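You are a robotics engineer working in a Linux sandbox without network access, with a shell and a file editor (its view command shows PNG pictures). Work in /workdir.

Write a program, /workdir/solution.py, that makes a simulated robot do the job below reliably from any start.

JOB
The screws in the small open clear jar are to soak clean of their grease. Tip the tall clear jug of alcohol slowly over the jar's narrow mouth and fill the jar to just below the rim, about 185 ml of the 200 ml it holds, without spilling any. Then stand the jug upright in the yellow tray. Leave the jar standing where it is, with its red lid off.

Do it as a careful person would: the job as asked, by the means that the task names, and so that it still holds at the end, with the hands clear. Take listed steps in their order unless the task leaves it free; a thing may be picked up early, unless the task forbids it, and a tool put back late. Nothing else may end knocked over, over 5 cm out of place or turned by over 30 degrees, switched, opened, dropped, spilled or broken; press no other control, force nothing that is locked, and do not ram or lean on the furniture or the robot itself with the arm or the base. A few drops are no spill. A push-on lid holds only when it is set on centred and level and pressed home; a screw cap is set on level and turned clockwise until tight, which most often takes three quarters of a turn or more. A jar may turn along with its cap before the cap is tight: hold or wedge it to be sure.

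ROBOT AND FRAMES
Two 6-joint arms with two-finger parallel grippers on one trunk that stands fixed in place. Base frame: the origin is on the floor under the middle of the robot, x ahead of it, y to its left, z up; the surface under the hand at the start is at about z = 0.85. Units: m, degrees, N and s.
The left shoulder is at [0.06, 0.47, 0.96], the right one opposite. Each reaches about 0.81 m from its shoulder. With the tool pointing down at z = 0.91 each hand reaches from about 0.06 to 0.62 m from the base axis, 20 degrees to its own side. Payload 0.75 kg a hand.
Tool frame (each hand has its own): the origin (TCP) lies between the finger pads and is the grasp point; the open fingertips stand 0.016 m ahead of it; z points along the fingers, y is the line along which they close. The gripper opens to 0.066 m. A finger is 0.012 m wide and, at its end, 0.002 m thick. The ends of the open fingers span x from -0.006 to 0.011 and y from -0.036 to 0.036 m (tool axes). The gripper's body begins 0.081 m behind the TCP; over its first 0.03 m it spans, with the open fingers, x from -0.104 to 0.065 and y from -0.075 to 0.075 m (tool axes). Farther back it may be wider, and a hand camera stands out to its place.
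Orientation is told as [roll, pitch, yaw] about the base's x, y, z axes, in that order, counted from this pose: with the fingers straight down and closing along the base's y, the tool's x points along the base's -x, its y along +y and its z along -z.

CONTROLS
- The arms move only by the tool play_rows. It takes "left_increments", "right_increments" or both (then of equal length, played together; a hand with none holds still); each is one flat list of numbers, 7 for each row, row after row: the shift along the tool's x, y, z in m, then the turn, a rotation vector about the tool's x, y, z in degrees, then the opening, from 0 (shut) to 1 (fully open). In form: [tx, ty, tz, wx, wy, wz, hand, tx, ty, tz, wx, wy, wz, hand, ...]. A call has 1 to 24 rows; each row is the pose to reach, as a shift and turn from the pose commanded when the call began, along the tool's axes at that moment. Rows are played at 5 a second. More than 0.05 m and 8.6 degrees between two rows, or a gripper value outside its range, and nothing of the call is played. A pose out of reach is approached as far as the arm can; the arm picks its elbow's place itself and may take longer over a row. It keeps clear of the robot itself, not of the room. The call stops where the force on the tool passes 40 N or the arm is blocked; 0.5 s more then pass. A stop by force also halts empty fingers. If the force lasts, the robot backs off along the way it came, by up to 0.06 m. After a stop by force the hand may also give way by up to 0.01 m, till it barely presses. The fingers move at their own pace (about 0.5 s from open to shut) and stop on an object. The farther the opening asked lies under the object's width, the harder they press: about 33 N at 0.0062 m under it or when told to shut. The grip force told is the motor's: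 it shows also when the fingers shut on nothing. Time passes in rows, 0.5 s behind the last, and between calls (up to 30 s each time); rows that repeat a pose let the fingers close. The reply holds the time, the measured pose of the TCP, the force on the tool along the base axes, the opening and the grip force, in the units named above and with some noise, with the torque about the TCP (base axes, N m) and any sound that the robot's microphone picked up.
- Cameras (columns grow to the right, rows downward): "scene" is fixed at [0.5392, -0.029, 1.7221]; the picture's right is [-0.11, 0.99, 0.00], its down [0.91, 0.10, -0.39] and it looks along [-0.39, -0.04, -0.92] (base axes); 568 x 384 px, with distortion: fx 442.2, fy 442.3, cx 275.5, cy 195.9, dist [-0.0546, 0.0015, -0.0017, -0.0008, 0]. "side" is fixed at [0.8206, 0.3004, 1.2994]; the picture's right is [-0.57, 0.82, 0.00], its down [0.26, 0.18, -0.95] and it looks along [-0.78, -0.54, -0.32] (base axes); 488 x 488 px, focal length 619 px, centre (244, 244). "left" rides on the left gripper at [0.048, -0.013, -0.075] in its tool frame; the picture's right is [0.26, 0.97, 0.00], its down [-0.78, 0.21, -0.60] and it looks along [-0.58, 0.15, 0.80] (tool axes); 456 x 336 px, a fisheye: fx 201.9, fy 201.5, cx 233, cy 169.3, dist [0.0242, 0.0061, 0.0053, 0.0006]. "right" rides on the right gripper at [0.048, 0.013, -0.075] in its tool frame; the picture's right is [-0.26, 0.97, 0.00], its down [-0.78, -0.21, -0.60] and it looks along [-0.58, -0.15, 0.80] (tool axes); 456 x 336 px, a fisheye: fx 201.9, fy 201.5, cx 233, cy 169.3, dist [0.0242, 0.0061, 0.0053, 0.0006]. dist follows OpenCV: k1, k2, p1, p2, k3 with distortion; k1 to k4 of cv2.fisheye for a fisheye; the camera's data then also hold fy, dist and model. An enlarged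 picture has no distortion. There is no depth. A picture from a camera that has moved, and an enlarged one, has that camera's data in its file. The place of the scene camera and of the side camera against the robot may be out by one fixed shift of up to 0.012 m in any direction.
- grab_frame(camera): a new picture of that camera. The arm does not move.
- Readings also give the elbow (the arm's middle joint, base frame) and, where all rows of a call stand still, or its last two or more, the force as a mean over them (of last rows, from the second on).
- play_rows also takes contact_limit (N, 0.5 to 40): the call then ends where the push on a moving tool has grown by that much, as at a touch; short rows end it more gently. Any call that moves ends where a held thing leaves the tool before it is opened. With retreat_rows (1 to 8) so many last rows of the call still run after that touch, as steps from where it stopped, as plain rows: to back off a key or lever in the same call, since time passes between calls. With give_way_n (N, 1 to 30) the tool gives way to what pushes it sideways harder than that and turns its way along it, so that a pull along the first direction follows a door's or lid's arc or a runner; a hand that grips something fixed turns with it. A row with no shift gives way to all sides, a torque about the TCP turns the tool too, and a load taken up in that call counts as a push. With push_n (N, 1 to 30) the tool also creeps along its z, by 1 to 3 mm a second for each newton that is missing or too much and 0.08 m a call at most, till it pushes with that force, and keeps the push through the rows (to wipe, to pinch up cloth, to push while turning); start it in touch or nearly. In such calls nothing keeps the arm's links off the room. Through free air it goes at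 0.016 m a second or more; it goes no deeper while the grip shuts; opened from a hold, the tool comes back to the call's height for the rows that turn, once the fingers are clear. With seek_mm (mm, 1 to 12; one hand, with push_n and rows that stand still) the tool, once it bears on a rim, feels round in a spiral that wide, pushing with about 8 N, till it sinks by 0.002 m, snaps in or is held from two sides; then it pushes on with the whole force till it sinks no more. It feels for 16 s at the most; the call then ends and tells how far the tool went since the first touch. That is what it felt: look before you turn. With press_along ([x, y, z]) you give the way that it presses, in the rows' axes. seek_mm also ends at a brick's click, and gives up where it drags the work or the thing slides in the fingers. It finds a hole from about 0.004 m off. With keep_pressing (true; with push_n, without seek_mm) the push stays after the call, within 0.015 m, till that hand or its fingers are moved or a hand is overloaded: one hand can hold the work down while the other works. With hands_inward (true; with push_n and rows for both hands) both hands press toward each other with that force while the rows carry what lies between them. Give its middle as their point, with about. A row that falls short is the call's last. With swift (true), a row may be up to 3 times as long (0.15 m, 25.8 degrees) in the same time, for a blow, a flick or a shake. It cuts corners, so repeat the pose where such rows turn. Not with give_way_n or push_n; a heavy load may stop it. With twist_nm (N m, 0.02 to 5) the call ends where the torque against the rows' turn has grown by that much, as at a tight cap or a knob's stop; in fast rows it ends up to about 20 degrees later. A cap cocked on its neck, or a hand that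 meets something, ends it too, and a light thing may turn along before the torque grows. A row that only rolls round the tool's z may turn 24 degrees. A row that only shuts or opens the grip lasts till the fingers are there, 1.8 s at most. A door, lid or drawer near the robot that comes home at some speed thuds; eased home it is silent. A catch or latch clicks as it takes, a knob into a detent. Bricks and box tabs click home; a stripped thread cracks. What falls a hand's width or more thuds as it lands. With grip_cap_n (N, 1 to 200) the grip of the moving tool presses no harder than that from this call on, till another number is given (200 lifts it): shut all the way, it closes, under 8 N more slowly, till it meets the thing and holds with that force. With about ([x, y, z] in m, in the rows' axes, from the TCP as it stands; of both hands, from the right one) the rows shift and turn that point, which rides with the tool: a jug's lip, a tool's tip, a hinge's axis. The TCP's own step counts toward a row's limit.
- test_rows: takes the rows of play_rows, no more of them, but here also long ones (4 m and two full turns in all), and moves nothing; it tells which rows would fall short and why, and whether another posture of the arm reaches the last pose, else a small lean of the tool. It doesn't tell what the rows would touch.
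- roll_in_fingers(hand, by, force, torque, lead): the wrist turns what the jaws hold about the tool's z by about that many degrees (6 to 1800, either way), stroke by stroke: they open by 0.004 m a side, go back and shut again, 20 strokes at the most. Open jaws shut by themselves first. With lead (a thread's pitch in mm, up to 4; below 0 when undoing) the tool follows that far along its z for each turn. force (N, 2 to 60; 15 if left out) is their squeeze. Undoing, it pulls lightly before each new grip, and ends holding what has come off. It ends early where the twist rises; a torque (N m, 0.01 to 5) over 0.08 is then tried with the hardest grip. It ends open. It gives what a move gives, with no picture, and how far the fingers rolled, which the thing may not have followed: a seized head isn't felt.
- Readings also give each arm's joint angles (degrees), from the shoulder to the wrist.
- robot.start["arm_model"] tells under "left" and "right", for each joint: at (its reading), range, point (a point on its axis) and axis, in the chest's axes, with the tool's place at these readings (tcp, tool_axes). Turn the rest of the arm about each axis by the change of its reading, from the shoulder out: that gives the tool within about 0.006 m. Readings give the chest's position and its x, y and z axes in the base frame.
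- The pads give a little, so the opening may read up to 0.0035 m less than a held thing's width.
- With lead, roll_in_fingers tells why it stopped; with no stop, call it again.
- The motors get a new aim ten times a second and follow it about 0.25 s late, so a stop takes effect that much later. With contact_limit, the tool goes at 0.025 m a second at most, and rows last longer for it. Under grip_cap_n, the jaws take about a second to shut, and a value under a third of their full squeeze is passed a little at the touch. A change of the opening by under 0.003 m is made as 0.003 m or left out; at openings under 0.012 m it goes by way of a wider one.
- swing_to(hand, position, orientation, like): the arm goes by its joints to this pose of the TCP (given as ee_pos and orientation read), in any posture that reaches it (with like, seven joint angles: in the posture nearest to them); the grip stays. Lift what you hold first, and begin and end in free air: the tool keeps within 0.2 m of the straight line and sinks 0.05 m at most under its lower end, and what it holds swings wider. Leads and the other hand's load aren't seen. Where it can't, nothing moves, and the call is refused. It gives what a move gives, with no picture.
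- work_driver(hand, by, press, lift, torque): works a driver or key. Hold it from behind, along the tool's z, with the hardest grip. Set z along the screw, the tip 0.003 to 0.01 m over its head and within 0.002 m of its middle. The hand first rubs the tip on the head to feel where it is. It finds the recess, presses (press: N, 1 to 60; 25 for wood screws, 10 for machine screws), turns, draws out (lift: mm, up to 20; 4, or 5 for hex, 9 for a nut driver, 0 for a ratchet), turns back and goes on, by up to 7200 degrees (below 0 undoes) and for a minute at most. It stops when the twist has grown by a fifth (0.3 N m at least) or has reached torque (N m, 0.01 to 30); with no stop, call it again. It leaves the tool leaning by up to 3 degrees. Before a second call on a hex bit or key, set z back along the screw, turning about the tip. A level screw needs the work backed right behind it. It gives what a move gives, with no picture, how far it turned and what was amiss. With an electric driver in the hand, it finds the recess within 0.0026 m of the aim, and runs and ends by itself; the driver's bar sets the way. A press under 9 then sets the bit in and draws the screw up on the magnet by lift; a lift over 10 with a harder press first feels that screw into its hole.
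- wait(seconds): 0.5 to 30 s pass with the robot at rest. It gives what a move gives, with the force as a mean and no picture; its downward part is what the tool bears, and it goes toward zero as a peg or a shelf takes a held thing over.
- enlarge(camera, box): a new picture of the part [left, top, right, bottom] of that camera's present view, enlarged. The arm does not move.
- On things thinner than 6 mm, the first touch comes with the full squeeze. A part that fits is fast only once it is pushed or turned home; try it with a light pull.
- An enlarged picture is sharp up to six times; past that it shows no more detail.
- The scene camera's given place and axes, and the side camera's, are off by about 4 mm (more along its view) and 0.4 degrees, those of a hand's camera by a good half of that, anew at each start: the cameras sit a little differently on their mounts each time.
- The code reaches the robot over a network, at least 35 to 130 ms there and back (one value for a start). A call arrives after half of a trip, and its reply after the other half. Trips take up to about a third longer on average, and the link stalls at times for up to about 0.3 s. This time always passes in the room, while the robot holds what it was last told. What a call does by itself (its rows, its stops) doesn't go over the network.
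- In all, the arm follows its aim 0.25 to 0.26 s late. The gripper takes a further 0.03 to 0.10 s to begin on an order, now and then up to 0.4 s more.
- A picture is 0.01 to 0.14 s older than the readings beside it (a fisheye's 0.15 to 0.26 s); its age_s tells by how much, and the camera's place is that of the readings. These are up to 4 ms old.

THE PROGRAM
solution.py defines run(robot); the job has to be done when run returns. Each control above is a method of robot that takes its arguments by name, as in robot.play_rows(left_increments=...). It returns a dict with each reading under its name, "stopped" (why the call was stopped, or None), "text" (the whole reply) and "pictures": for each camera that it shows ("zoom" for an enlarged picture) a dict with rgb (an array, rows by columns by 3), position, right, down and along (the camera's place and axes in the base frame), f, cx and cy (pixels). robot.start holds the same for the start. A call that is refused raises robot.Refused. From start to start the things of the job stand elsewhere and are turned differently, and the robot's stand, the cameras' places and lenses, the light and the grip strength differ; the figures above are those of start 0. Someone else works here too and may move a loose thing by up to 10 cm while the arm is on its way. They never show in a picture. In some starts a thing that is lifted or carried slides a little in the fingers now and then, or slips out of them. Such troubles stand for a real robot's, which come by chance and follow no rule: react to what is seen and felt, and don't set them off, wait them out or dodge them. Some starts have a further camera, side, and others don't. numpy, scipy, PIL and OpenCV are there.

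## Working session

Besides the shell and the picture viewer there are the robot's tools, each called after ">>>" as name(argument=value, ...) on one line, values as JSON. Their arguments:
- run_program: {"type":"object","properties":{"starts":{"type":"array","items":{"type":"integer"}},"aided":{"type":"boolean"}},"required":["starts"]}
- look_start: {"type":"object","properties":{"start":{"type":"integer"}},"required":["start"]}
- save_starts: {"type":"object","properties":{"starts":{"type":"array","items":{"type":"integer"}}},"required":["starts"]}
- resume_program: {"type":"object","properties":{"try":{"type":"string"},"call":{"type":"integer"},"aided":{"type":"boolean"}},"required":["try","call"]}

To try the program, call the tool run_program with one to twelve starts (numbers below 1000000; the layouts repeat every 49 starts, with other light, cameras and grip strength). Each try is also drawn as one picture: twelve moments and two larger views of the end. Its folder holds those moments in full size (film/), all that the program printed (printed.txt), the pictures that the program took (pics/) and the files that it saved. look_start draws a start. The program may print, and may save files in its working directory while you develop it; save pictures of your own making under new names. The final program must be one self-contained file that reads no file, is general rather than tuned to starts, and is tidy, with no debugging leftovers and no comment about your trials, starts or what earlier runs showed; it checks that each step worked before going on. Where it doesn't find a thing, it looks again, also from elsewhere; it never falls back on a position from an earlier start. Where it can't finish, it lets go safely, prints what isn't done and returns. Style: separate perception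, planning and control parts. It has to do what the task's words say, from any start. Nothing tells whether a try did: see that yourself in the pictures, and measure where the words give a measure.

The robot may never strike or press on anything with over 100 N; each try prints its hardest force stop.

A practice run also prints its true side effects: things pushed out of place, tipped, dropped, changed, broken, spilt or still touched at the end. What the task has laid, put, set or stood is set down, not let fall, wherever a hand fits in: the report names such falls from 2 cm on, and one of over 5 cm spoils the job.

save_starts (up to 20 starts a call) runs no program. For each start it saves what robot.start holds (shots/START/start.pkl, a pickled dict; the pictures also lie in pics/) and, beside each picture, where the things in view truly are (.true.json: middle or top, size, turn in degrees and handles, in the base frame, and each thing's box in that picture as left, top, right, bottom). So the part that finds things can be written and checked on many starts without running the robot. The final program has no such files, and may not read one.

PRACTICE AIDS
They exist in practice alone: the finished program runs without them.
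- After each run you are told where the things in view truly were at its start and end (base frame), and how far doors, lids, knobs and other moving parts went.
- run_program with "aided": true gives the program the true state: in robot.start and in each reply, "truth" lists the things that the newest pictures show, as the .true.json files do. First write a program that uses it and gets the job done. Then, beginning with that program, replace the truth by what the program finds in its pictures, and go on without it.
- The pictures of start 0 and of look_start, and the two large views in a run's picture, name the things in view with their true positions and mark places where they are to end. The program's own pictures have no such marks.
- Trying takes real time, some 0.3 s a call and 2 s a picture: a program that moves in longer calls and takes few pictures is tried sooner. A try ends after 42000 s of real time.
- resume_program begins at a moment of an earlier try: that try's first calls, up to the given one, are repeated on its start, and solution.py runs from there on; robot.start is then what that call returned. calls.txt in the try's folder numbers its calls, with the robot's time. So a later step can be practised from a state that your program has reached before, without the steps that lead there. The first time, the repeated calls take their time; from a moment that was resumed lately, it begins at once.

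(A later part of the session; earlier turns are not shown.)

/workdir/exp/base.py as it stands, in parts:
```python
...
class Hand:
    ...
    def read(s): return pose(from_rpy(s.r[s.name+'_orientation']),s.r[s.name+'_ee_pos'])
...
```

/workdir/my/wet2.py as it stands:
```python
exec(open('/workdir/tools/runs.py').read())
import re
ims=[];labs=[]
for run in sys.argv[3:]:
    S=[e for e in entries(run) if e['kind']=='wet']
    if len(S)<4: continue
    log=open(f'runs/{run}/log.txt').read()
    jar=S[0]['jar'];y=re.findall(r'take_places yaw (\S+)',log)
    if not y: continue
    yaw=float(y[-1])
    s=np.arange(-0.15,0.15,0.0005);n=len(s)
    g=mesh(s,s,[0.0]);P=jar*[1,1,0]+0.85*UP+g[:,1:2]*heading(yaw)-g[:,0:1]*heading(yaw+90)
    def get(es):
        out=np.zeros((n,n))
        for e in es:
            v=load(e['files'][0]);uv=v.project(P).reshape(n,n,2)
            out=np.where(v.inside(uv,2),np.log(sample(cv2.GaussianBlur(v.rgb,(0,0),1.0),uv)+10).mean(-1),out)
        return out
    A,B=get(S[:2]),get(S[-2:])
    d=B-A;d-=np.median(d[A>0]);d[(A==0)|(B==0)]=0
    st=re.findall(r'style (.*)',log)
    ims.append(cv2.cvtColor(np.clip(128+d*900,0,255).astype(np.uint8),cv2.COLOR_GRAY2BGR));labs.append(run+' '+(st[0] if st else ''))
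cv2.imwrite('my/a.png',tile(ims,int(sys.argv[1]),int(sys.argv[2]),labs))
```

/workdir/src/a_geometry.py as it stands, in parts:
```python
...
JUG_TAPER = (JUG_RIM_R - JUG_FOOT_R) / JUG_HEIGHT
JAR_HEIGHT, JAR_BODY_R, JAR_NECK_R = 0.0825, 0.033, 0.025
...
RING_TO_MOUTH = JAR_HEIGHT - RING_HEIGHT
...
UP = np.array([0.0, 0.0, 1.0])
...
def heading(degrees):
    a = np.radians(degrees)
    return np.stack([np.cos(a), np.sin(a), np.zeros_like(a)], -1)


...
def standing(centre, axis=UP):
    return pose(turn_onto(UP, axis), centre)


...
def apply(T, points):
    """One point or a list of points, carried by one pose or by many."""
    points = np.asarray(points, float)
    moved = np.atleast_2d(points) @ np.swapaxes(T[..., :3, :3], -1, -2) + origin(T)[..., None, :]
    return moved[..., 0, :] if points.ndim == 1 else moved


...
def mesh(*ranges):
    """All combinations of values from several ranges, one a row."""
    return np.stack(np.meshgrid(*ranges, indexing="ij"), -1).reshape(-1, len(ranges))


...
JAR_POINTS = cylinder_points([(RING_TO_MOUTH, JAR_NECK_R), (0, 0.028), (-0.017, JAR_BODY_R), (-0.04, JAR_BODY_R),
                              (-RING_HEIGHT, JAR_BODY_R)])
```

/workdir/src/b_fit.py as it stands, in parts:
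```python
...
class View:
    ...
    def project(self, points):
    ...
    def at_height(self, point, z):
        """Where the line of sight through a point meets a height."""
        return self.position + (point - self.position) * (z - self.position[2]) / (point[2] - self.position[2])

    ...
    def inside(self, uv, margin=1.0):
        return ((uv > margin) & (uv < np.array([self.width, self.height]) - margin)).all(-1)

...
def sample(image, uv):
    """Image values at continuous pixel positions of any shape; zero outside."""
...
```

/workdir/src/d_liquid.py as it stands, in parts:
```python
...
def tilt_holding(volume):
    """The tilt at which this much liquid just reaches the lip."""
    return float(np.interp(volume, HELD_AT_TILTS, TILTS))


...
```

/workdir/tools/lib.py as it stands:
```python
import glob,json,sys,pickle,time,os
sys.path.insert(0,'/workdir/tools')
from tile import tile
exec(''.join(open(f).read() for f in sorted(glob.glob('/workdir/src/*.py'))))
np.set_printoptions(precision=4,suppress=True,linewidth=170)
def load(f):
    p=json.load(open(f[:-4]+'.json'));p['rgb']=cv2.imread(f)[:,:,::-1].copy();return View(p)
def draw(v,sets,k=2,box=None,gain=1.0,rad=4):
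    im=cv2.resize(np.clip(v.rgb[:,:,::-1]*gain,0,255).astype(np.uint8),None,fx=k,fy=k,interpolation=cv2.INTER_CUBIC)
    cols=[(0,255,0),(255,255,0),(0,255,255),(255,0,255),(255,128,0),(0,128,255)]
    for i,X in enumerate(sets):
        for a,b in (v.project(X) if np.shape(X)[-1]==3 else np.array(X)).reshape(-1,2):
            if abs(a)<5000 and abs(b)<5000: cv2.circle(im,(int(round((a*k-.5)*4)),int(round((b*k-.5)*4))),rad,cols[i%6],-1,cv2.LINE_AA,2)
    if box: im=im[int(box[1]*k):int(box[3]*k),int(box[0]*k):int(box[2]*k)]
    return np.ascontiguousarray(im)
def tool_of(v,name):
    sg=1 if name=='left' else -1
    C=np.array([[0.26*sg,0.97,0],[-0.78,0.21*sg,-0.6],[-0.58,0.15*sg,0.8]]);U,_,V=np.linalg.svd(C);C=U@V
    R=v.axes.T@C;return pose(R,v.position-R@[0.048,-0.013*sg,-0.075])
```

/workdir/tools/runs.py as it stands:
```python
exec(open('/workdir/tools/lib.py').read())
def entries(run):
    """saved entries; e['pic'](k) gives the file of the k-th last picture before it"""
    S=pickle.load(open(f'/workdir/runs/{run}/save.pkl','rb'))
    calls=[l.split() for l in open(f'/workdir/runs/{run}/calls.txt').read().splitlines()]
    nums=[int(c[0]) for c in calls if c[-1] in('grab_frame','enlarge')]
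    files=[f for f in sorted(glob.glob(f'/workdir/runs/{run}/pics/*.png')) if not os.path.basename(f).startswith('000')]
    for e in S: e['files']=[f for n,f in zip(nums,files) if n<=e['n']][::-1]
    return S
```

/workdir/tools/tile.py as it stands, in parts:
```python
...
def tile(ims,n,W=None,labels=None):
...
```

View /workdir/my/m1.png

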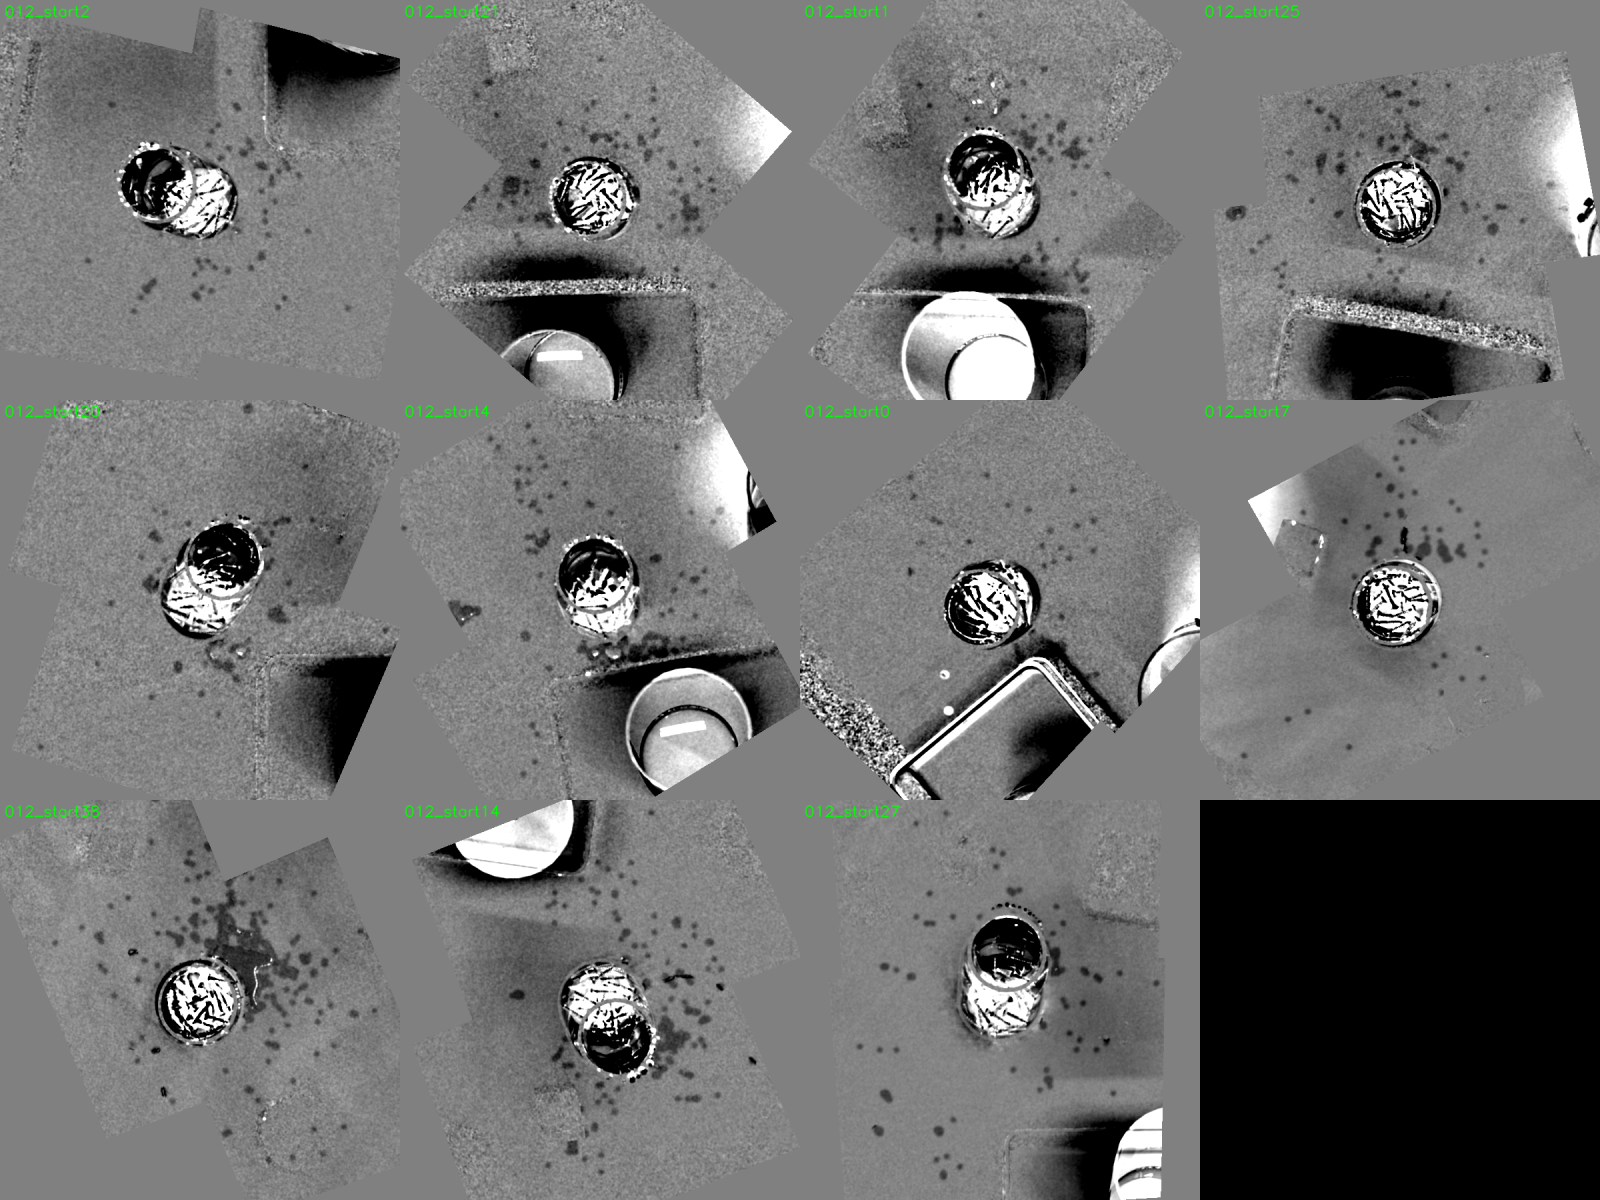

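View /workdir/my/m2.png

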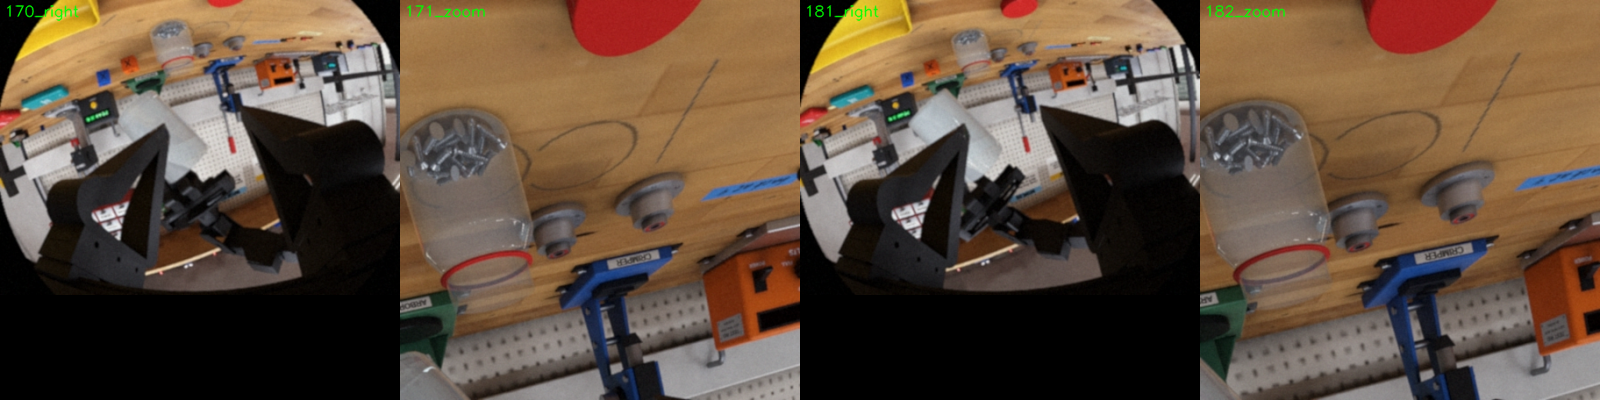

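```bash
cd /workdir; grep -n "style\|STYLE" exp/*.py | head -20; grep -h "style" runs/010*/log.txt | head -14; ls old; sed -n 1,60p exp/sweep1.py
```

```text
exp/sweep1.py:1:# ---- sweep of pour styles
exp/sweep1.py:5:STYLES=[ # name, onset rate, rate, ahead at brim+3/+9/+17, clearance, target, rows per call, extra pictures
exp/sweep1.py:19:name,R0,R1,AH,CL,TARGET,NROWS,PICS=STYLES[(START//49)%12]
exp/sweep1.py:21:log('style',STYLES[(START//49)%12])
  0.0 #0 style ('C', 6, 6, (0, -6, -10), 3, 165, 24, 0)
  0.0 #0 style ('D', 1, 1, (6, 3, 0), 3, 165, 24, 0)
  0.0 #0 style ('E', 8, 2, (4, 0, -4), 3, 165, 24, 0)
  0.0 #0 style ('F', 2, 2, (6, 0, -6), 10, 165, 24, 0)
  0.0 #0 style ('G', 2, 2, (6, 0, -6), 0.5, 165, 24, 0)
  0.0 #0 style ('H', 2, 2, (0, 0, 0), 3, 165, 24, 0)
  0.0 #0 style ('I', 4, 4, (2, 0, -2), 3, 165, 24, 0)
  0.0 #0 style ('A', 2, 2, (6, 0, -6), 3, 165, 24, 0)
  0.0 #0 style ('J', 2, 2, (6, 0, -6), 3, 35, 24, 0)
  0.0 #0 style ('K', 6, 6, (4, 0, -6), 3, 35, 24, 0)
  0.0 #0 style ('B', 4, 4, (3, -4, -8), 3, 165, 24, 0)
  0.0 #0 style ('L', 2, 2, (6, 0, -6), 3, 60, 4, 3)
src1
src_010
src_011
# ---- sweep of pour styles
def outflow(volume,tilt):
    over=tilt-tilt_holding(volume)
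    return max(over*over-4,0) if over>0 else 0.0
STYLES=[ # name, onset rate, rate, ahead at brim+3/+9/+17, clearance, target, rows per call, extra pictures
 ('A',2,2,(6,0,-6),3,165,24,0),
 ('B',4,4,(3,-4,-8),3,165,24,0),
 ('C',6,6,(0,-6,-10),3,165,24,0),
 ('D',1,1,(6,3,0),3,165,24,0),
 ('E',8,2,(4,0,-4),3,165,24,0),
 ('F',2,2,(6,0,-6),10,165,24,0),
 ('G',2,2,(6,0,-6),0.5,165,24,0),
 ('H',2,2,(0,0,0),3,165,24,0),
 ('I',4,4,(2,0,-2),3,165,24,0),
 ('J',2,2,(6,0,-6),3,35,24,0),
 ('K',6,6,(4,0,-6),3,35,24,0),
 ('L',2,2,(6,0,-6),3,60,4,3),
]
name,R0,R1,AH,CL,TARGET,NROWS,PICS=STYLES[(START//49)%12]
AIM_AHEAD=[a/1000 for a in AH];WALL_CLEARANCE=CL/1000
log('style',STYLES[(START//49)%12])
def back_rows(t): return list(t-11*eased(4))
def flowed(v,t0,tilts):
    for t in tilts:
        for k in range(4): v-=0.05*outflow(v,t0+(t-t0)*(k+1)/4)
        t0=t
    return v
def _fill(p):
    v=p.carrier.volume;robot=p.arm.robot
    while True:
        tilts=[];t=p.tilt;done=False
        while len(tilts)<NROWS:
            n=t+0.2*(R0 if t<p.brim+6 else R1)
            v2=flowed(v,t,[n])
            if p.total_ml-flowed(v2,n,back_rows(n))>TARGET or n>LAST_TILT: done=True;break
            tilts.append(n);t=n;v=v2
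        poses=list(pouring_pose(p.ring,p.plan.yaw,np.array(tilts),p.brim)) if tilts else []
        if done:
            b=np.array(back_rows(t));back=list(pouring_pose(p.ring,p.plan.yaw,b,p.brim+b-t,0.004*eased(4)))
            if len(poses)>20: p.arm.follow(p.carrier.grip.tool(np.array(poses)));poses=[];log('split')
            keep('rows',start=p.tilt,tilts=tilts+list(b))
            p.arm.follow(p.carrier.grip.tool(np.array(poses+back)));v=flowed(v,t,b)
            log('cut at %.1f model %.0f'%(t,p.total_ml-v));p.measure();break
        keep('rows',start=p.tilt,tilts=tilts)
        p.arm.follow(p.carrier.grip.tool(np.array(poses)));p.measure()
        if p.tilt>p.brim:
            for k in range(PICS): p.closer(apply(p.seen_ring,0.02*UP),0.04);keep('level',ring=p.seen_ring,ff=p.total_ml-v)
        v=flowed(v,t,[t]*(5+2*PICS));log('model %.0f'%(p.total_ml-v))
    robot.wait(seconds=1.0)
    p.closer(apply(p.seen_ring,-0.01*UP),0.055);keep('level',ring=p.seen_ring,ff=p.total_ml-v)
def _prun(p):
    p.take_places()
    try: p.line_up();_fill(p)
    except Setback:
        if p.carrier.holding: p.stop_flow();p.withdraw()
        raise
    p.withdraw()
Pour.run=_prun
MOST_LEGS=4
```

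```bash
cd /workdir; python my/wet2.py 4 400 010_start{4,53,102,151,200,249,298,347,396,445,494,543}; cp my/a.png my/m1.png; python my/wet2.py 4 400 011_start{102,494,9,4,2,25,3,12,0,20,1,21}; cp my/a.png my/m2.png
```

```text
(no output)
```

View /workdir/my/m1.png

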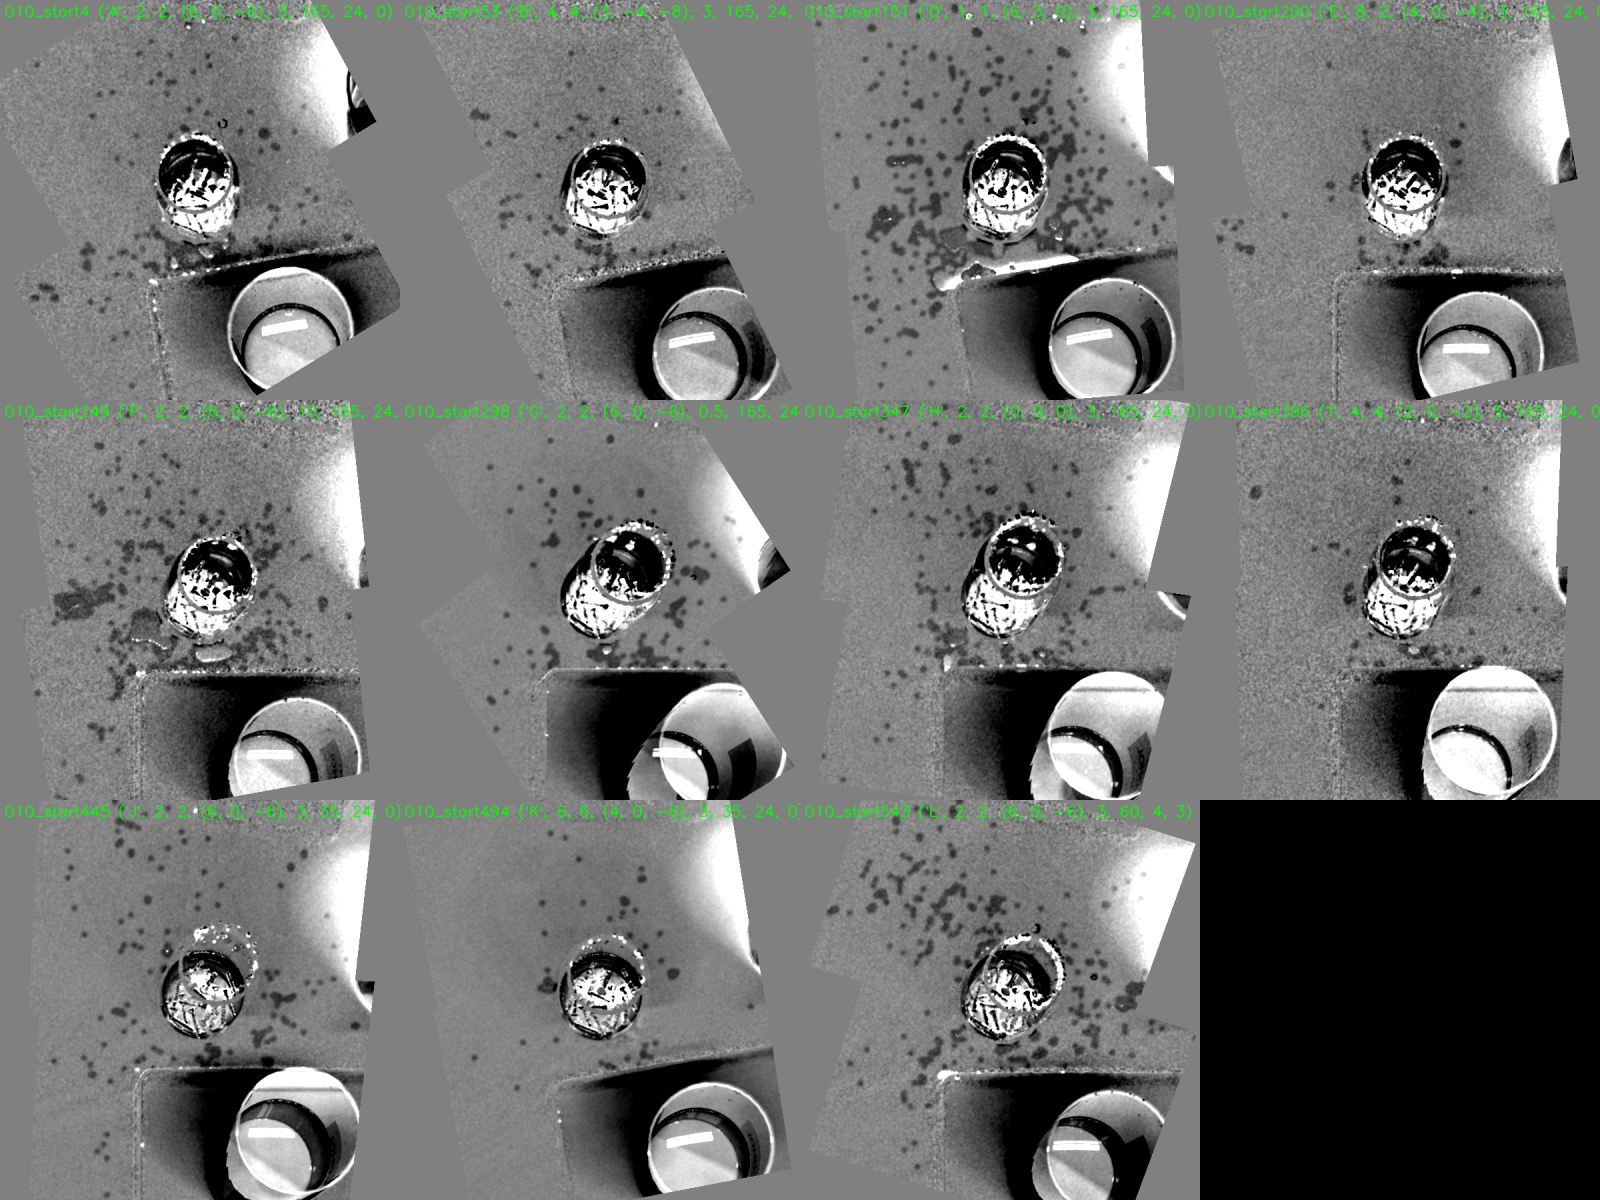

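View /workdir/my/m2.png

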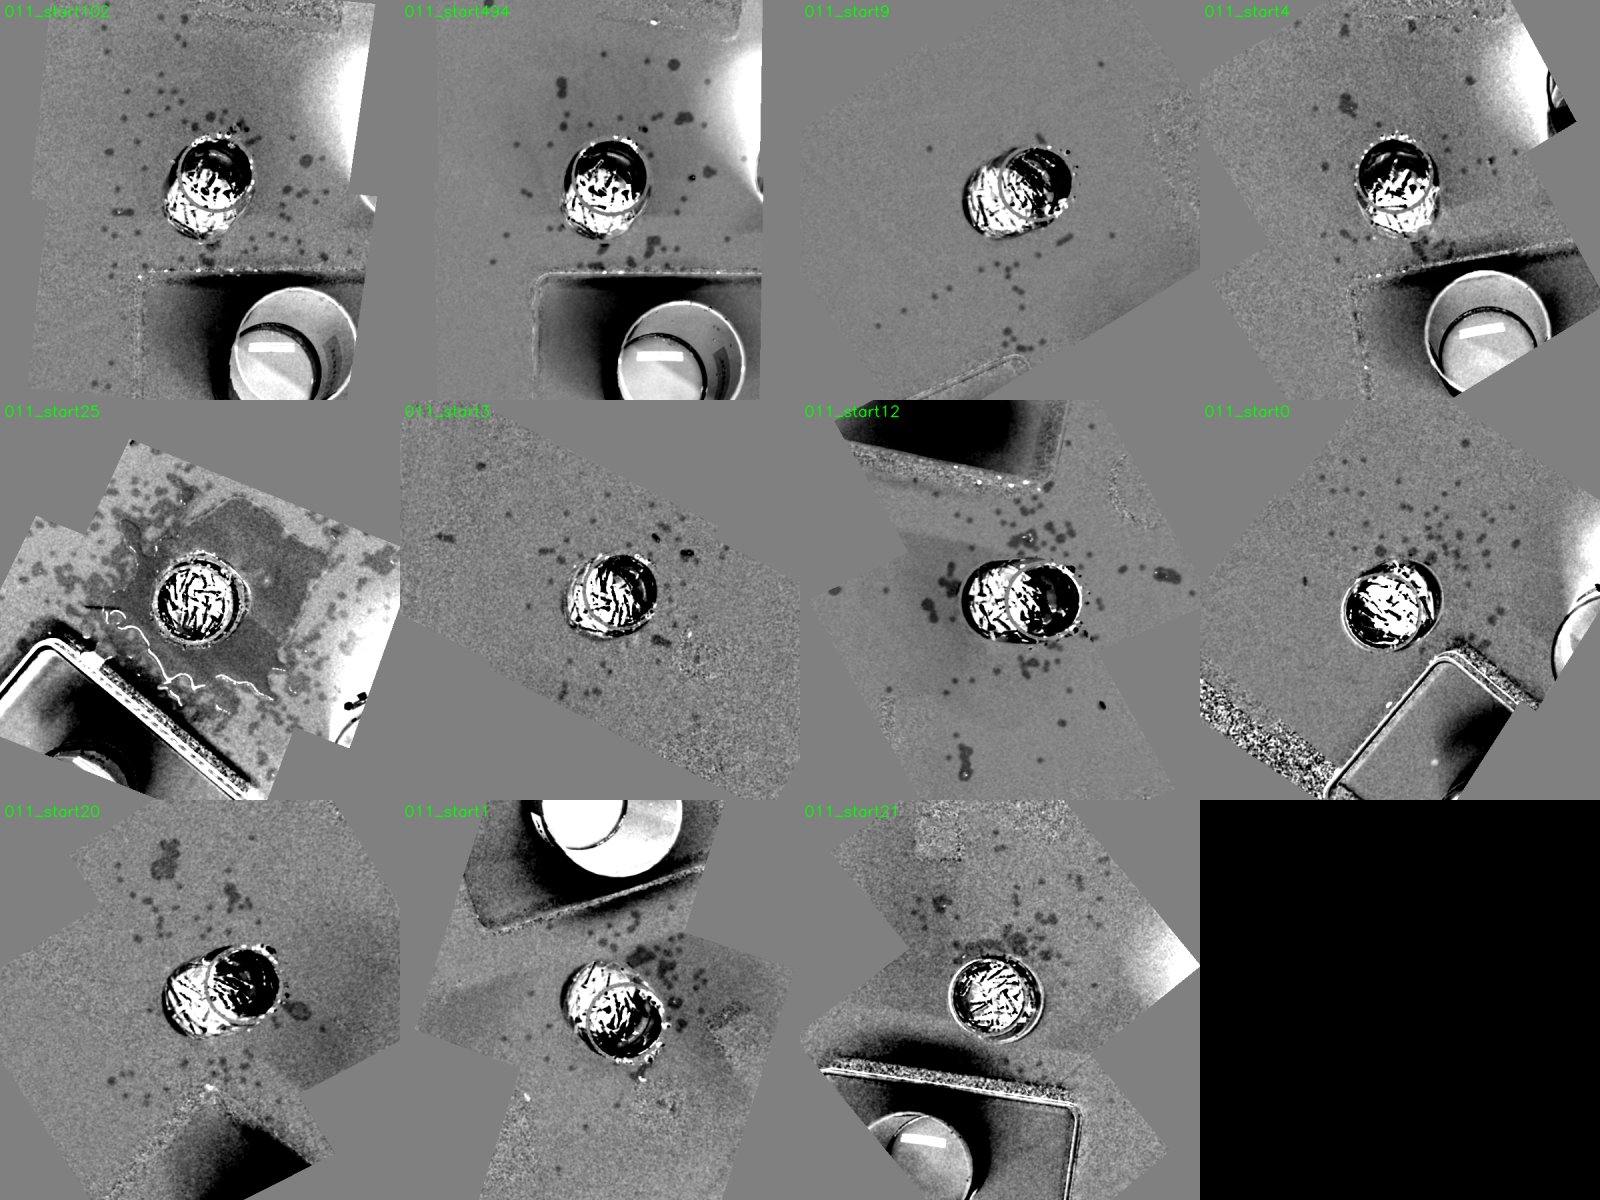

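```bash
cd /workdir; cat > my/wet3.py <<'P'
exec(open('/workdir/tools/runs.py').read())
import re
def wetmap(run):
    E=entries(run);S=[e for e in E if e['kind']=='wet']
    log=open(f'runs/{run}/log.txt').read();y=re.findall(r'take_places yaw (\S+)',log)
    if len(S)<4 or not y: return None
    jar=S[0]['jar'];yaw=float(y[-1]);s=np.arange(-0.15,0.15,0.0005);n=len(s)
    g=mesh(s,s,[0.0]);P=jar*[1,1,0]+0.85*UP+g[:,1:2]*heading(yaw)-g[:,0:1]*heading(yaw+90)
    def get(es):
        out=np.zeros((n,n));col=np.zeros((n,n,3));m=np.zeros((n,n),np.uint8)
        for e in es:
            v=load(e['files'][0]);uv=v.project(P).reshape(n,n,2);ins=v.inside(uv,3)
            c=sample(cv2.GaussianBlur(v.rgb,(0,0),1.0),uv)
            out=np.where(ins,np.log(c+10).mean(-1),out);col=np.where(ins[...,None],c,col)
        pts=apply(standing(jar),1.12*JAR_POINTS);pts=v.at_height(pts.T[:,:,None].transpose(1,2,0)[:,0].T.T[0],0.85)*0+np.array([v.at_height(p,0.85) for p in pts])-jar
        cv2.fillConvexPoly(m,cv2.convexHull(np.int32(np.c_[pts@heading(yaw),-pts@heading(yaw+90)]/0.0005+n/2)),1)
        return out,col,m
    (A,ca,m),(B,cb,_)=get(S[:2]),get(S[-2:])
    def wood(c):
        r,g,b=np.moveaxis(c+8,-1,0);y=(2*g-r-b)/(r+g+b);bl=np.log(b/r);ok=c.sum(-1)>0
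        near=np.hypot(*np.meshgrid(s,s))<0.07
        return ok&(abs(y-np.median(y[ok&near]))<0.06)&(abs(bl-np.median(bl[ok&near]))<0.3)
    ok=cv2.erode(np.uint8(wood(ca)&cv2.morphologyEx(np.uint8(wood(cb)),cv2.MORPH_CLOSE,np.ones((9,9)))>0)&(1-m),np.ones((7,7)))>0
    d=np.float32(B-A);d[~ok]=np.median(d[ok]);d=cv2.GaussianBlur(d,(0,0),1.5)
    bg=cv2.GaussianBlur(cv2.morphologyEx(cv2.GaussianBlur(d,(0,0),2),cv2.MORPH_CLOSE,cv2.getStructuringElement(cv2.MORPH_ELLIPSE,(61,61))),(0,0),8)
    w=(bg-d>0.05)&ok
    return w,ok,g.reshape(n,n,3),E,log
if __name__=='__main__':
  ims=[];labs=[]
  for run in sys.argv[1:]:
    r=wetmap(run)
    if r is None: continue
    w,ok,g,E,log=r
    area=w.sum()*0.25;left=(w&(g[...,0]<0)).sum()/max(w.sum(),1);front=(w&(g[...,1]>0)).sum()/max(w.sum(),1)
    txt=''
    for i,e in enumerate(E):
        if e['kind']=='portion':
            m=[x for x in E[:i] if x['kind']=='measure'][-1];s=m['state'];sl=np.radians(90-s[3])-JUG_TAPER;c=(s[2]-RING_TO_MOUTH-(JAR_NECK_R+s[0])*np.tan(sl))*np.cos(sl)
            lv=[x for x in E[i:] if x['kind']=='level'][0]
            txt+=' | b%.0f a%4.1f s%4.1f gap%4.1f ml%3.0f'%(tilt_holding(e['volume']),s[0]*1e3,s[1]*1e3,c*1e3,lv['result'][0])
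    sk=re.findall(r'skew (\S+)',log);ln=re.findall(r'plan_leg (.)\w+ lean (\d+) pours True',log)
    print('%-13s area %4.0f left %.2f front %.2f'%(run,area,left,front),'%s%-2s'%ln[-1],'%3s'%(sk[-1] if sk else ''),txt)
    ims.append(cv2.cvtColor(np.uint8(ok*200-w*200),cv2.COLOR_GRAY2BGR));labs.append(run+' %.0f'%area)
  cv2.imwrite('my/a.png',tile(ims,6,260,labs))
P
python my/wet3.py 011_start{102,494,9,4,3,12,0,20,1,21} 012_start{2,21,1,25,20,4,0,7,38,14,27}
```

```text
011_start102  area  834 left 0.59 front 0.55 r0       | b51 a 1.2 s-0.9 gap 4.0 ml125 | b63 a-1.1 s-0.8 gap11.9 ml184
011_start494  area  734 left 0.68 front 0.67 r0       | b58 a 1.1 s-2.7 gap 3.7 ml122 | b69 a-2.4 s-0.7 gap11.0 ml186
011_start9    area  246 left 0.06 front 0.83 r10      | b53 a 0.0 s-0.3 gap 2.8 ml134 | b65 a-4.4 s 0.3 gap 4.2 ml184
011_start4    area  830 left 0.45 front 0.64 r0       | b55 a 1.0 s 0.0 gap 3.1 ml126 | b66 a-1.7 s-1.5 gap10.0 ml184
011_start3    area  708 left 0.63 front 0.56 l30      | b52 a 3.3 s 1.8 gap 2.3 ml120 | b64 a-1.1 s 0.6 gap 4.8 ml179
011_start12   area 1422 left 0.55 front 0.62 l0       | b53 a 1.1 s 1.4 gap 4.9 ml120 | b65 a-1.3 s 1.3 gap 4.8 ml183
011_start0    area  789 left 0.77 front 0.81 r20      | b52 a 3.1 s 4.1 gap 3.5 ml119 | b64 a-2.5 s 0.1 gap 3.2 ml189
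011_start20   area 1376 left 0.63 front 0.47 r20      | b57 a 1.5 s 1.0 gap 4.5 ml 86 | b68 a 1.2 s 1.5 gap-0.3 ml179
011_start1    area 1966 left 0.86 front 0.84 l30      | b58 a-0.3 s-0.3 gap 1.1 ml126 | b69 a-4.5 s 0.3 gap15.0 ml180
011_start21   area 3473 left 0.28 front 0.25 r30      | b57 a-1.6 s 1.3 gap 0.1 ml123 | b68 a-3.4 s 1.1 gap 7.8 ml185
012_start2    area  503 left 0.46 front 0.73 r0   50  | b55 a 2.6 s-0.5 gap-0.1 ml120 | b66 a-1.3 s 2.8 gap 6.1 ml184
012_start21   area 3195 left 0.25 front 0.29 r10 -35  | b57 a-0.6 s-0.1 gap 3.3 ml138 | b69 a-4.7 s-0.3 gap13.8 ml184
012_start1    area 3289 left 0.16 front 0.48 r10 -35  | b59 a-0.1 s 1.1 gap 3.2 ml146 | b70 a-5.2 s-0.4 gap11.7 ml184
012_start25   area 2016 left 0.43 front 0.51 r10 -35  | b55 a-0.5 s 1.5 gap 4.6 ml154 | b67 a-4.2 s-0.6 gap14.3 ml186
012_start20   area  838 left 0.38 front 0.72 r0  -20  | b58 a 1.8 s 0.8 gap 1.8 ml110 | b70 a-0.9 s-1.0 gap 9.0 ml186
012_start4    area 1649 left 0.31 front 0.60 r0    0  | b55 a 0.8 s-1.4 gap 2.9 ml126 | b67 a-1.1 s-0.1 gap 6.3 ml187
012_start0    area 1246 left 0.16 front 0.56 r10 -35  | b53 a 2.5 s 0.9 gap 2.9 ml140 | b65 a-2.3 s-0.2 gap 7.7 ml183
012_start7    area  648 left 0.90 front 0.71 l0    0  | b49 a 0.6 s 2.1 gap 2.6 ml119 | b61 a-3.1 s 2.8 gap 6.7 ml185
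012_start38   area 3030 left 0.84 front 0.80 l0  -50  | b49 a 3.4 s 2.2 gap 2.3 ml131 | b62 a 0.5 s 1.8 gap 5.4 ml182
012_start14   area 2570 left 0.62 front 0.48 l0    0  | b59 a 1.8 s-0.1 gap 3.0 ml132 | b70 a 0.3 s 1.3 gap 4.3 ml186
012_start27   area 1169 left 0.29 front 0.70 r10 -35  | b51 a 3.9 s 1.0 gap 0.6 ml119 | b63 a-0.8 s-0.9 gap10.8 ml182
```

View /workdir/my/a.png

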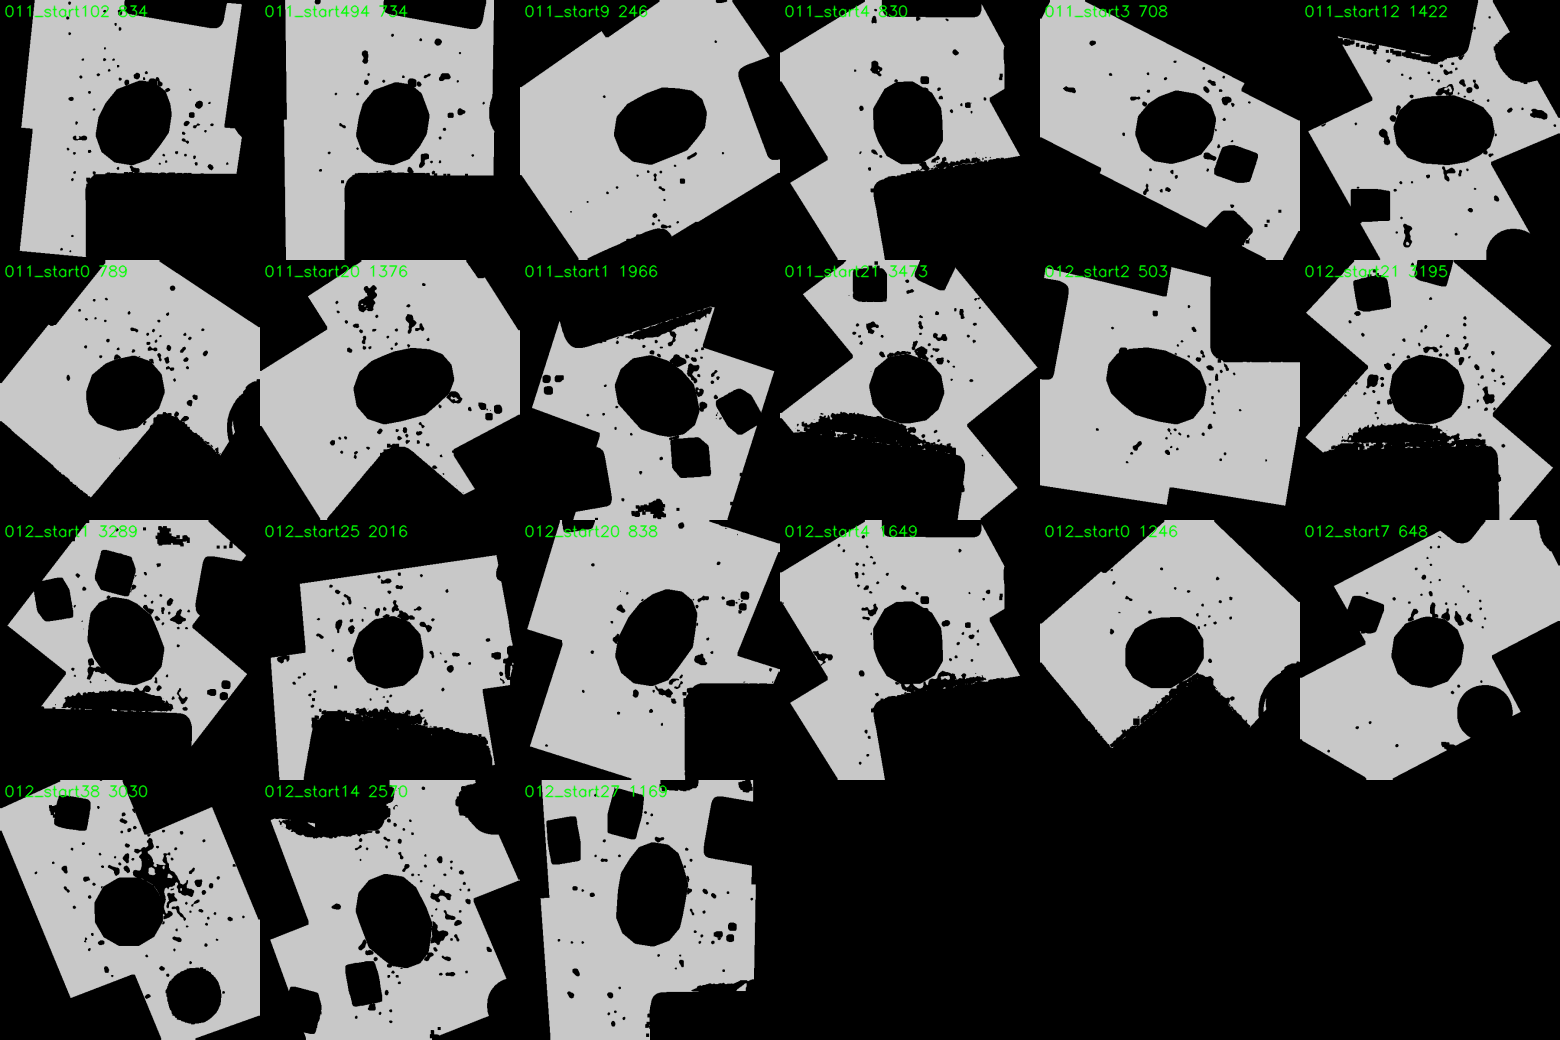

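```bash
cd /workdir; for s in 25 1 21 0 20 14; do echo == $s; sed -n '/take_places/,/tilt after/p' runs/012_start$s/log.txt | awk '/plan_portion/&&!f{f=1;print p2;print p1} f{print} {p2=p1;p1=$0}' | cut -c1-150; done
```

```text
== 25
 46.4 #43 track centre [ -3.9 -38.9 -29.7] axis [-0.17  -0.028 -0.985] depth 31.0 q 0.49 gap 0.004 tilt 52.6 54 (0.03s)
 46.4 #45 measure 1 exp [  0.2   0.6  22.4  53.2] obs [ -1.5   0.4  22.7  53.9] -> [ -0.5   1.5  22.1  53.6] gap 4.6 hand 5.0 above 2.1 (0.20s)
 46.4 #45 plan_portion V 263 brim 55.5 start 53.6 peak 72.3 rows 24 amount 120 (0.00s)
 52.2 #46 follow right n 24 err [-0.2 -1.   4.4] 0.6 ease 26 z 1.0068 F 24 (0.25s)
 52.2 #50 jar_content expected 120 seen 154 level -11.0 clear 0.43 (0.05s)
 52.2 #51 track centre [ -4.  -38.4 -30. ] axis [-0.171 -0.024 -0.985] depth 31.2 q 0.47 gap 0.004 tilt 60.3 62 (0.04s)
 52.2 #52 measure 1 exp [ -2.1  -0.6  24.4  61.3] obs [ -4.9  -1.1  26.6  62.3] -> [ -4.2  -0.6  26.1  61.5] gap 14.3  (0.12s)
 52.2 #52 plan_portion V 143 brim 66.9 start 61.5 peak 75.2 rows 15 amount 32 (0.00s)
 56.9 #53 follow right n 15 err [ 0.3 -0.   1.6] 0.2 ease 30 z 1.0046 F 16 (0.17s)
 56.9 #57 jar_content expected 186 seen 186 level 7.0 clear 0.42 (0.06s)
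 56.9 #58 track centre [ -3.9 -38.3 -30.4] axis [-0.169 -0.023 -0.985] depth 31.5 q 0.48 gap 0.0038 tilt 62.9 65 (0.03s)
 56.9 #58 tilt after 64.1
== 1
 46.0 #43 track centre [ -4.9 -37.1 -32.5] axis [-0.128 -0.018 -0.992] depth 33.5 q 0.50 gap 0.004 tilt 56.3 57 (0.03s)
 46.0 #45 measure 1 exp [  1.0   1.6  18.6  56.8] obs [ -1.0  -1.8  19.5  57.1] -> [ -0.1   1.1  18.6  56.9] gap 3.2 hand 1.0 above 0.8 (0.20s)
 46.0 #45 plan_portion V 228 brim 58.9 start 56.9 peak 75.8 rows 24 amount 120 (0.00s)
 52.0 #46 follow right n 24 err [-1.5  0.5  3.8] 0.6 ease 20 z 1.0098 F 23 (0.25s)
 52.0 #50 jar_content expected 120 seen 146 level -14.0 clear 0.37 (0.07s)
 52.0 #51 track centre [ -5.1 -37.1 -32.4] axis [-0.13  -0.014 -0.991] depth 33.3 q 0.49 gap 0.0038 tilt 64.3 66 (0.04s)
 52.0 #52 measure 1 exp [ -4.3  -0.4  20.8  64.9] obs [ -6.7  -5.6  22.8  65.4] -> [ -5.2  -0.4  20.9  65.0] gap 11.7  (0.12s)
 52.0 #52 plan_portion V 109 brim 70.4 start 65.0 peak 79.7 rows 17 amount 40 (0.00s)
 57.0 #53 follow right n 17 err [-0.6  0.3  4.1] 0.3 ease 28 z 1.0127 F 15 (0.19s)
 57.0 #57 jar_content expected 186 seen 184 level 5.5 clear 0.37 (0.05s)
 57.0 #58 track centre [ -5.1 -37.1 -32.5] axis [-0.128 -0.012 -0.992] depth 33.3 q 0.49 gap 0.0036 tilt 67.9 69 (0.04s)
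 57.0 #58 tilt after 68.6
== 21
 47.3 #43 track centre [ -0.7 -35.8 -30.9] axis [-0.164 -0.019 -0.986] depth 31.3 q 0.53 gap 0.0031 tilt 55.1 56 (0.03s)
 47.3 #45 measure 1 exp [ -0.8   1.2  19.2  54.6] obs [ -1.2  -9.0  22.4  54.8] -> [ -0.6  -0.1  19.7  54.7] gap 3.3 hand 2.0 above -1.0 (0.20s)
 47.3 #45 plan_portion V 249 brim 56.9 start 54.7 peak 73.7 rows 24 amount 120 (0.00s)
 53.2 #46 follow right n 24 err [-0.2  0.5  6.1] 0.7 ease 28 z 1.0101 F 20 (0.30s)
 53.2 #50 jar_content expected 120 seen 138 level -17.0 clear 0.33 (0.07s)
 53.2 #51 track centre [ -0.5 -35.8 -31.1] axis [-0.162 -0.019 -0.987] depth 31.5 q 0.51 gap 0.0027 tilt 63.8 65 (0.04s)
 53.2 #52 measure 0 exp [ -5.1  -0.1  23.5  63.3] obs - -> [ -5.1  -0.1  23.5  63.3] gap 13.2  (0.12s)
 53.2 #53 track centre [ -0.5 -35.8 -31.1] axis [-0.162 -0.02  -0.987] depth 31.4 q 0.50 gap 0.0027 tilt 63.8 65 (0.04s)
 53.2 #55 measure 1 exp [ -5.1   0.0  23.5  63.3] obs [ -5.5 -10.5  27.4  64.2] -> [ -4.7  -0.3  24.0  63.8] gap 13.8 hand -0.5 above 1.8 (0.21s)
 53.2 #55 plan_portion V 123 brim 68.9 start 63.8 peak 79.1 rows 17 amount 48 (0.00s)
 58.9 #56 follow right n 17 err [-0.1  0.4  0.4] 0.3 ease 29 z 1.0070 F 11 (0.19s)
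 58.9 #60 jar_content expected 185 seen 184 level 5.5 clear 0.37 (0.06s)
 58.9 #61 track centre [ -0.5 -35.8 -31.2] axis [-0.161 -0.018 -0.987] depth 31.6 q 0.50 gap 0.0027 tilt 67.8 69 (0.03s)
 58.9 #61 tilt after 67.8
== 0
 49.9 #45 track centre [ -5.2 -39.9 -32.5] axis [-0.12  -0.015 -0.993] depth 33.5 q 0.56 gap 0.004 tilt 50.9 51 (0.03s)
 49.9 #47 measure 1 exp [  1.9   0.1  24.2  50.7] obs [  2.2   4.1  25.3  50.6] -> [  2.5   0.9  24.3  50.6] gap 2.9 hand 1.5 above 0.6 (0.19s)
 49.9 #47 plan_portion V 286 brim 52.9 start 50.6 peak 70.1 rows 24 amount 120 (0.00s)
 55.6 #48 follow right n 24 err [-1.1  0.1  0.2] 0.4 ease 27 z 0.9926 F 10 (0.25s)
 55.6 #52 jar_content expected 120 seen 140 level -16.5 clear 0.26 (0.06s)
 55.6 #53 track centre [ -5.3 -40.1 -32.2] axis [-0.121 -0.015 -0.993] depth 33.2 q 0.53 gap 0.0036 tilt 59.5 60 (0.04s)
 55.6 #54 measure 1 exp [ -3.5  -0.2  20.0  59.2] obs [ -2.6   3.1  22.5  59.4] -> [ -2.3  -0.2  21.0  59.3] gap 7.7  (0.11s)
 55.6 #54 plan_portion V 167 brim 64.6 start 59.3 peak 74.3 rows 17 amount 46 (0.00s)
 60.5 #55 follow right n 17 err [-0.7  0.1  0.8] 0.6 ease 29 z 0.9961 F 9 (0.19s)
 60.5 #59 jar_content expected 186 seen 183 level 5.0 clear 0.26 (0.07s)
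 60.5 #60 track centre [ -5.2 -39.9 -32.6] axis [-0.117 -0.013 -0.993] depth 33.5 q 0.53 gap 0.0036 tilt 63.4 64 (0.04s)
 60.5 #60 tilt after 63.2
== 20
 40.5 #39 track centre [  6.1 -40.8 -33.6] axis [-0.007 -0.003 -1.   ] depth 33.7 q 0.49 gap 0.0034 tilt 56.4 56 (0.03s)
 40.5 #41 measure 1 exp [  0.4   0.5  18.4  56.2] obs [  2.2   1.1  18.5  55.9] -> [  1.8   0.8  18.5  56.1] gap 1.8 hand 0.0 above 0.9 (0.18s)
 40.5 #41 plan_portion V 237 brim 58.0 start 56.1 peak 74.9 rows 24 amount 120 (0.00s)
 46.3 #42 follow right n 24 err [-0.8 -0.8  2.9] 0.2 ease 31 z 1.0147 F 21 (0.24s)
 46.3 #46 jar_content expected 120 seen 110 level -26.5 clear 0.32 (0.05s)
 46.3 #47 track centre [  6.5 -41.1 -33.8] axis [-0.004 -0.007 -1.   ] depth 34.0 q 0.47 gap 0.0034 tilt 64.6 63 (0.04s)
 46.3 #48 measure 1 exp [ -2.1  -1.0  19.9  64.3] obs [  0.3   0.8  19.6  63.5] -> [ -0.9  -1.0  20.3  64.1] gap 9.0  (0.12s)
 46.3 #48 plan_portion V 115 brim 69.7 start 64.1 peak 83.7 rows 23 amount 76 (0.00s)
 52.3 #49 follow right n 23 err [0.2 0.4 2.5] 0.5 ease 32 z 1.0198 F 14 (0.26s)
 52.3 #53 jar_content expected 186 seen 186 level 7.0 clear 0.37 (0.06s)
 52.3 #54 track centre [  6.9 -41.3 -34. ] axis [-0.    -0.008 -1.   ] depth 34.3 q 0.47 gap 0.003 tilt 73.7 71 (0.03s)
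 52.3 #54 tilt after 73.2
== 14
126.3 #106 track centre [  0.6  36.5 -34.3] axis [-0.01  -0.019 -1.   ] depth 33.6 q 0.57 gap 0.0031 tilt 56.7 57 (0.03s)
126.3 #108 measure 1 exp [  1.2   0.7  17.7  56.6] obs [  1.9  -0.6  20.4  55.9] -> [  1.8  -0.1  19.8  56.3] gap 3.0 hand -3.5 above 0.8 (0.18s)
126.3 #108 plan_portion V 230 brim 58.7 start 56.3 peak 75.6 rows 24 amount 120 (0.00s)
132.1 #109 follow left n 24 err [-2.   0.1 -3.7] 0.4 ease 35 z 0.9916 F 17 (0.24s)
132.1 #113 jar_content expected 120 seen 132 level -19.0 clear 0.24 (0.06s)
132.1 #114 track centre [  0.6  36.3 -34.5] axis [-0.013 -0.022 -1.   ] depth 33.6 q 0.57 gap 0.0028 tilt 64.5 65 (0.03s)
132.1 #115 measure 1 exp [ -1.6   1.3  15.7  64.1] obs [  0.7   1.5  15.7  63.8] -> [  0.3   1.3  15.7  64.1] gap 4.3  (0.11s)
132.1 #115 plan_portion V 112 brim 70.1 start 64.1 peak 81.2 rows 19 amount 54 (0.00s)
137.3 #116 follow left n 19 err [-0.  -0.1  3.4] 0.3 ease 40 z 1.0029 F 9 (0.23s)
137.3 #120 jar_content expected 186 seen 186 level 7.0 clear 0.25 (0.07s)
137.3 #121 track centre [  0.9  36.4 -34.6] axis [-0.009 -0.02  -1.   ] depth 33.9 q 0.57 gap 0.0028 tilt 70.9 71 (0.04s)
137.3 #121 tilt after 70.5
```

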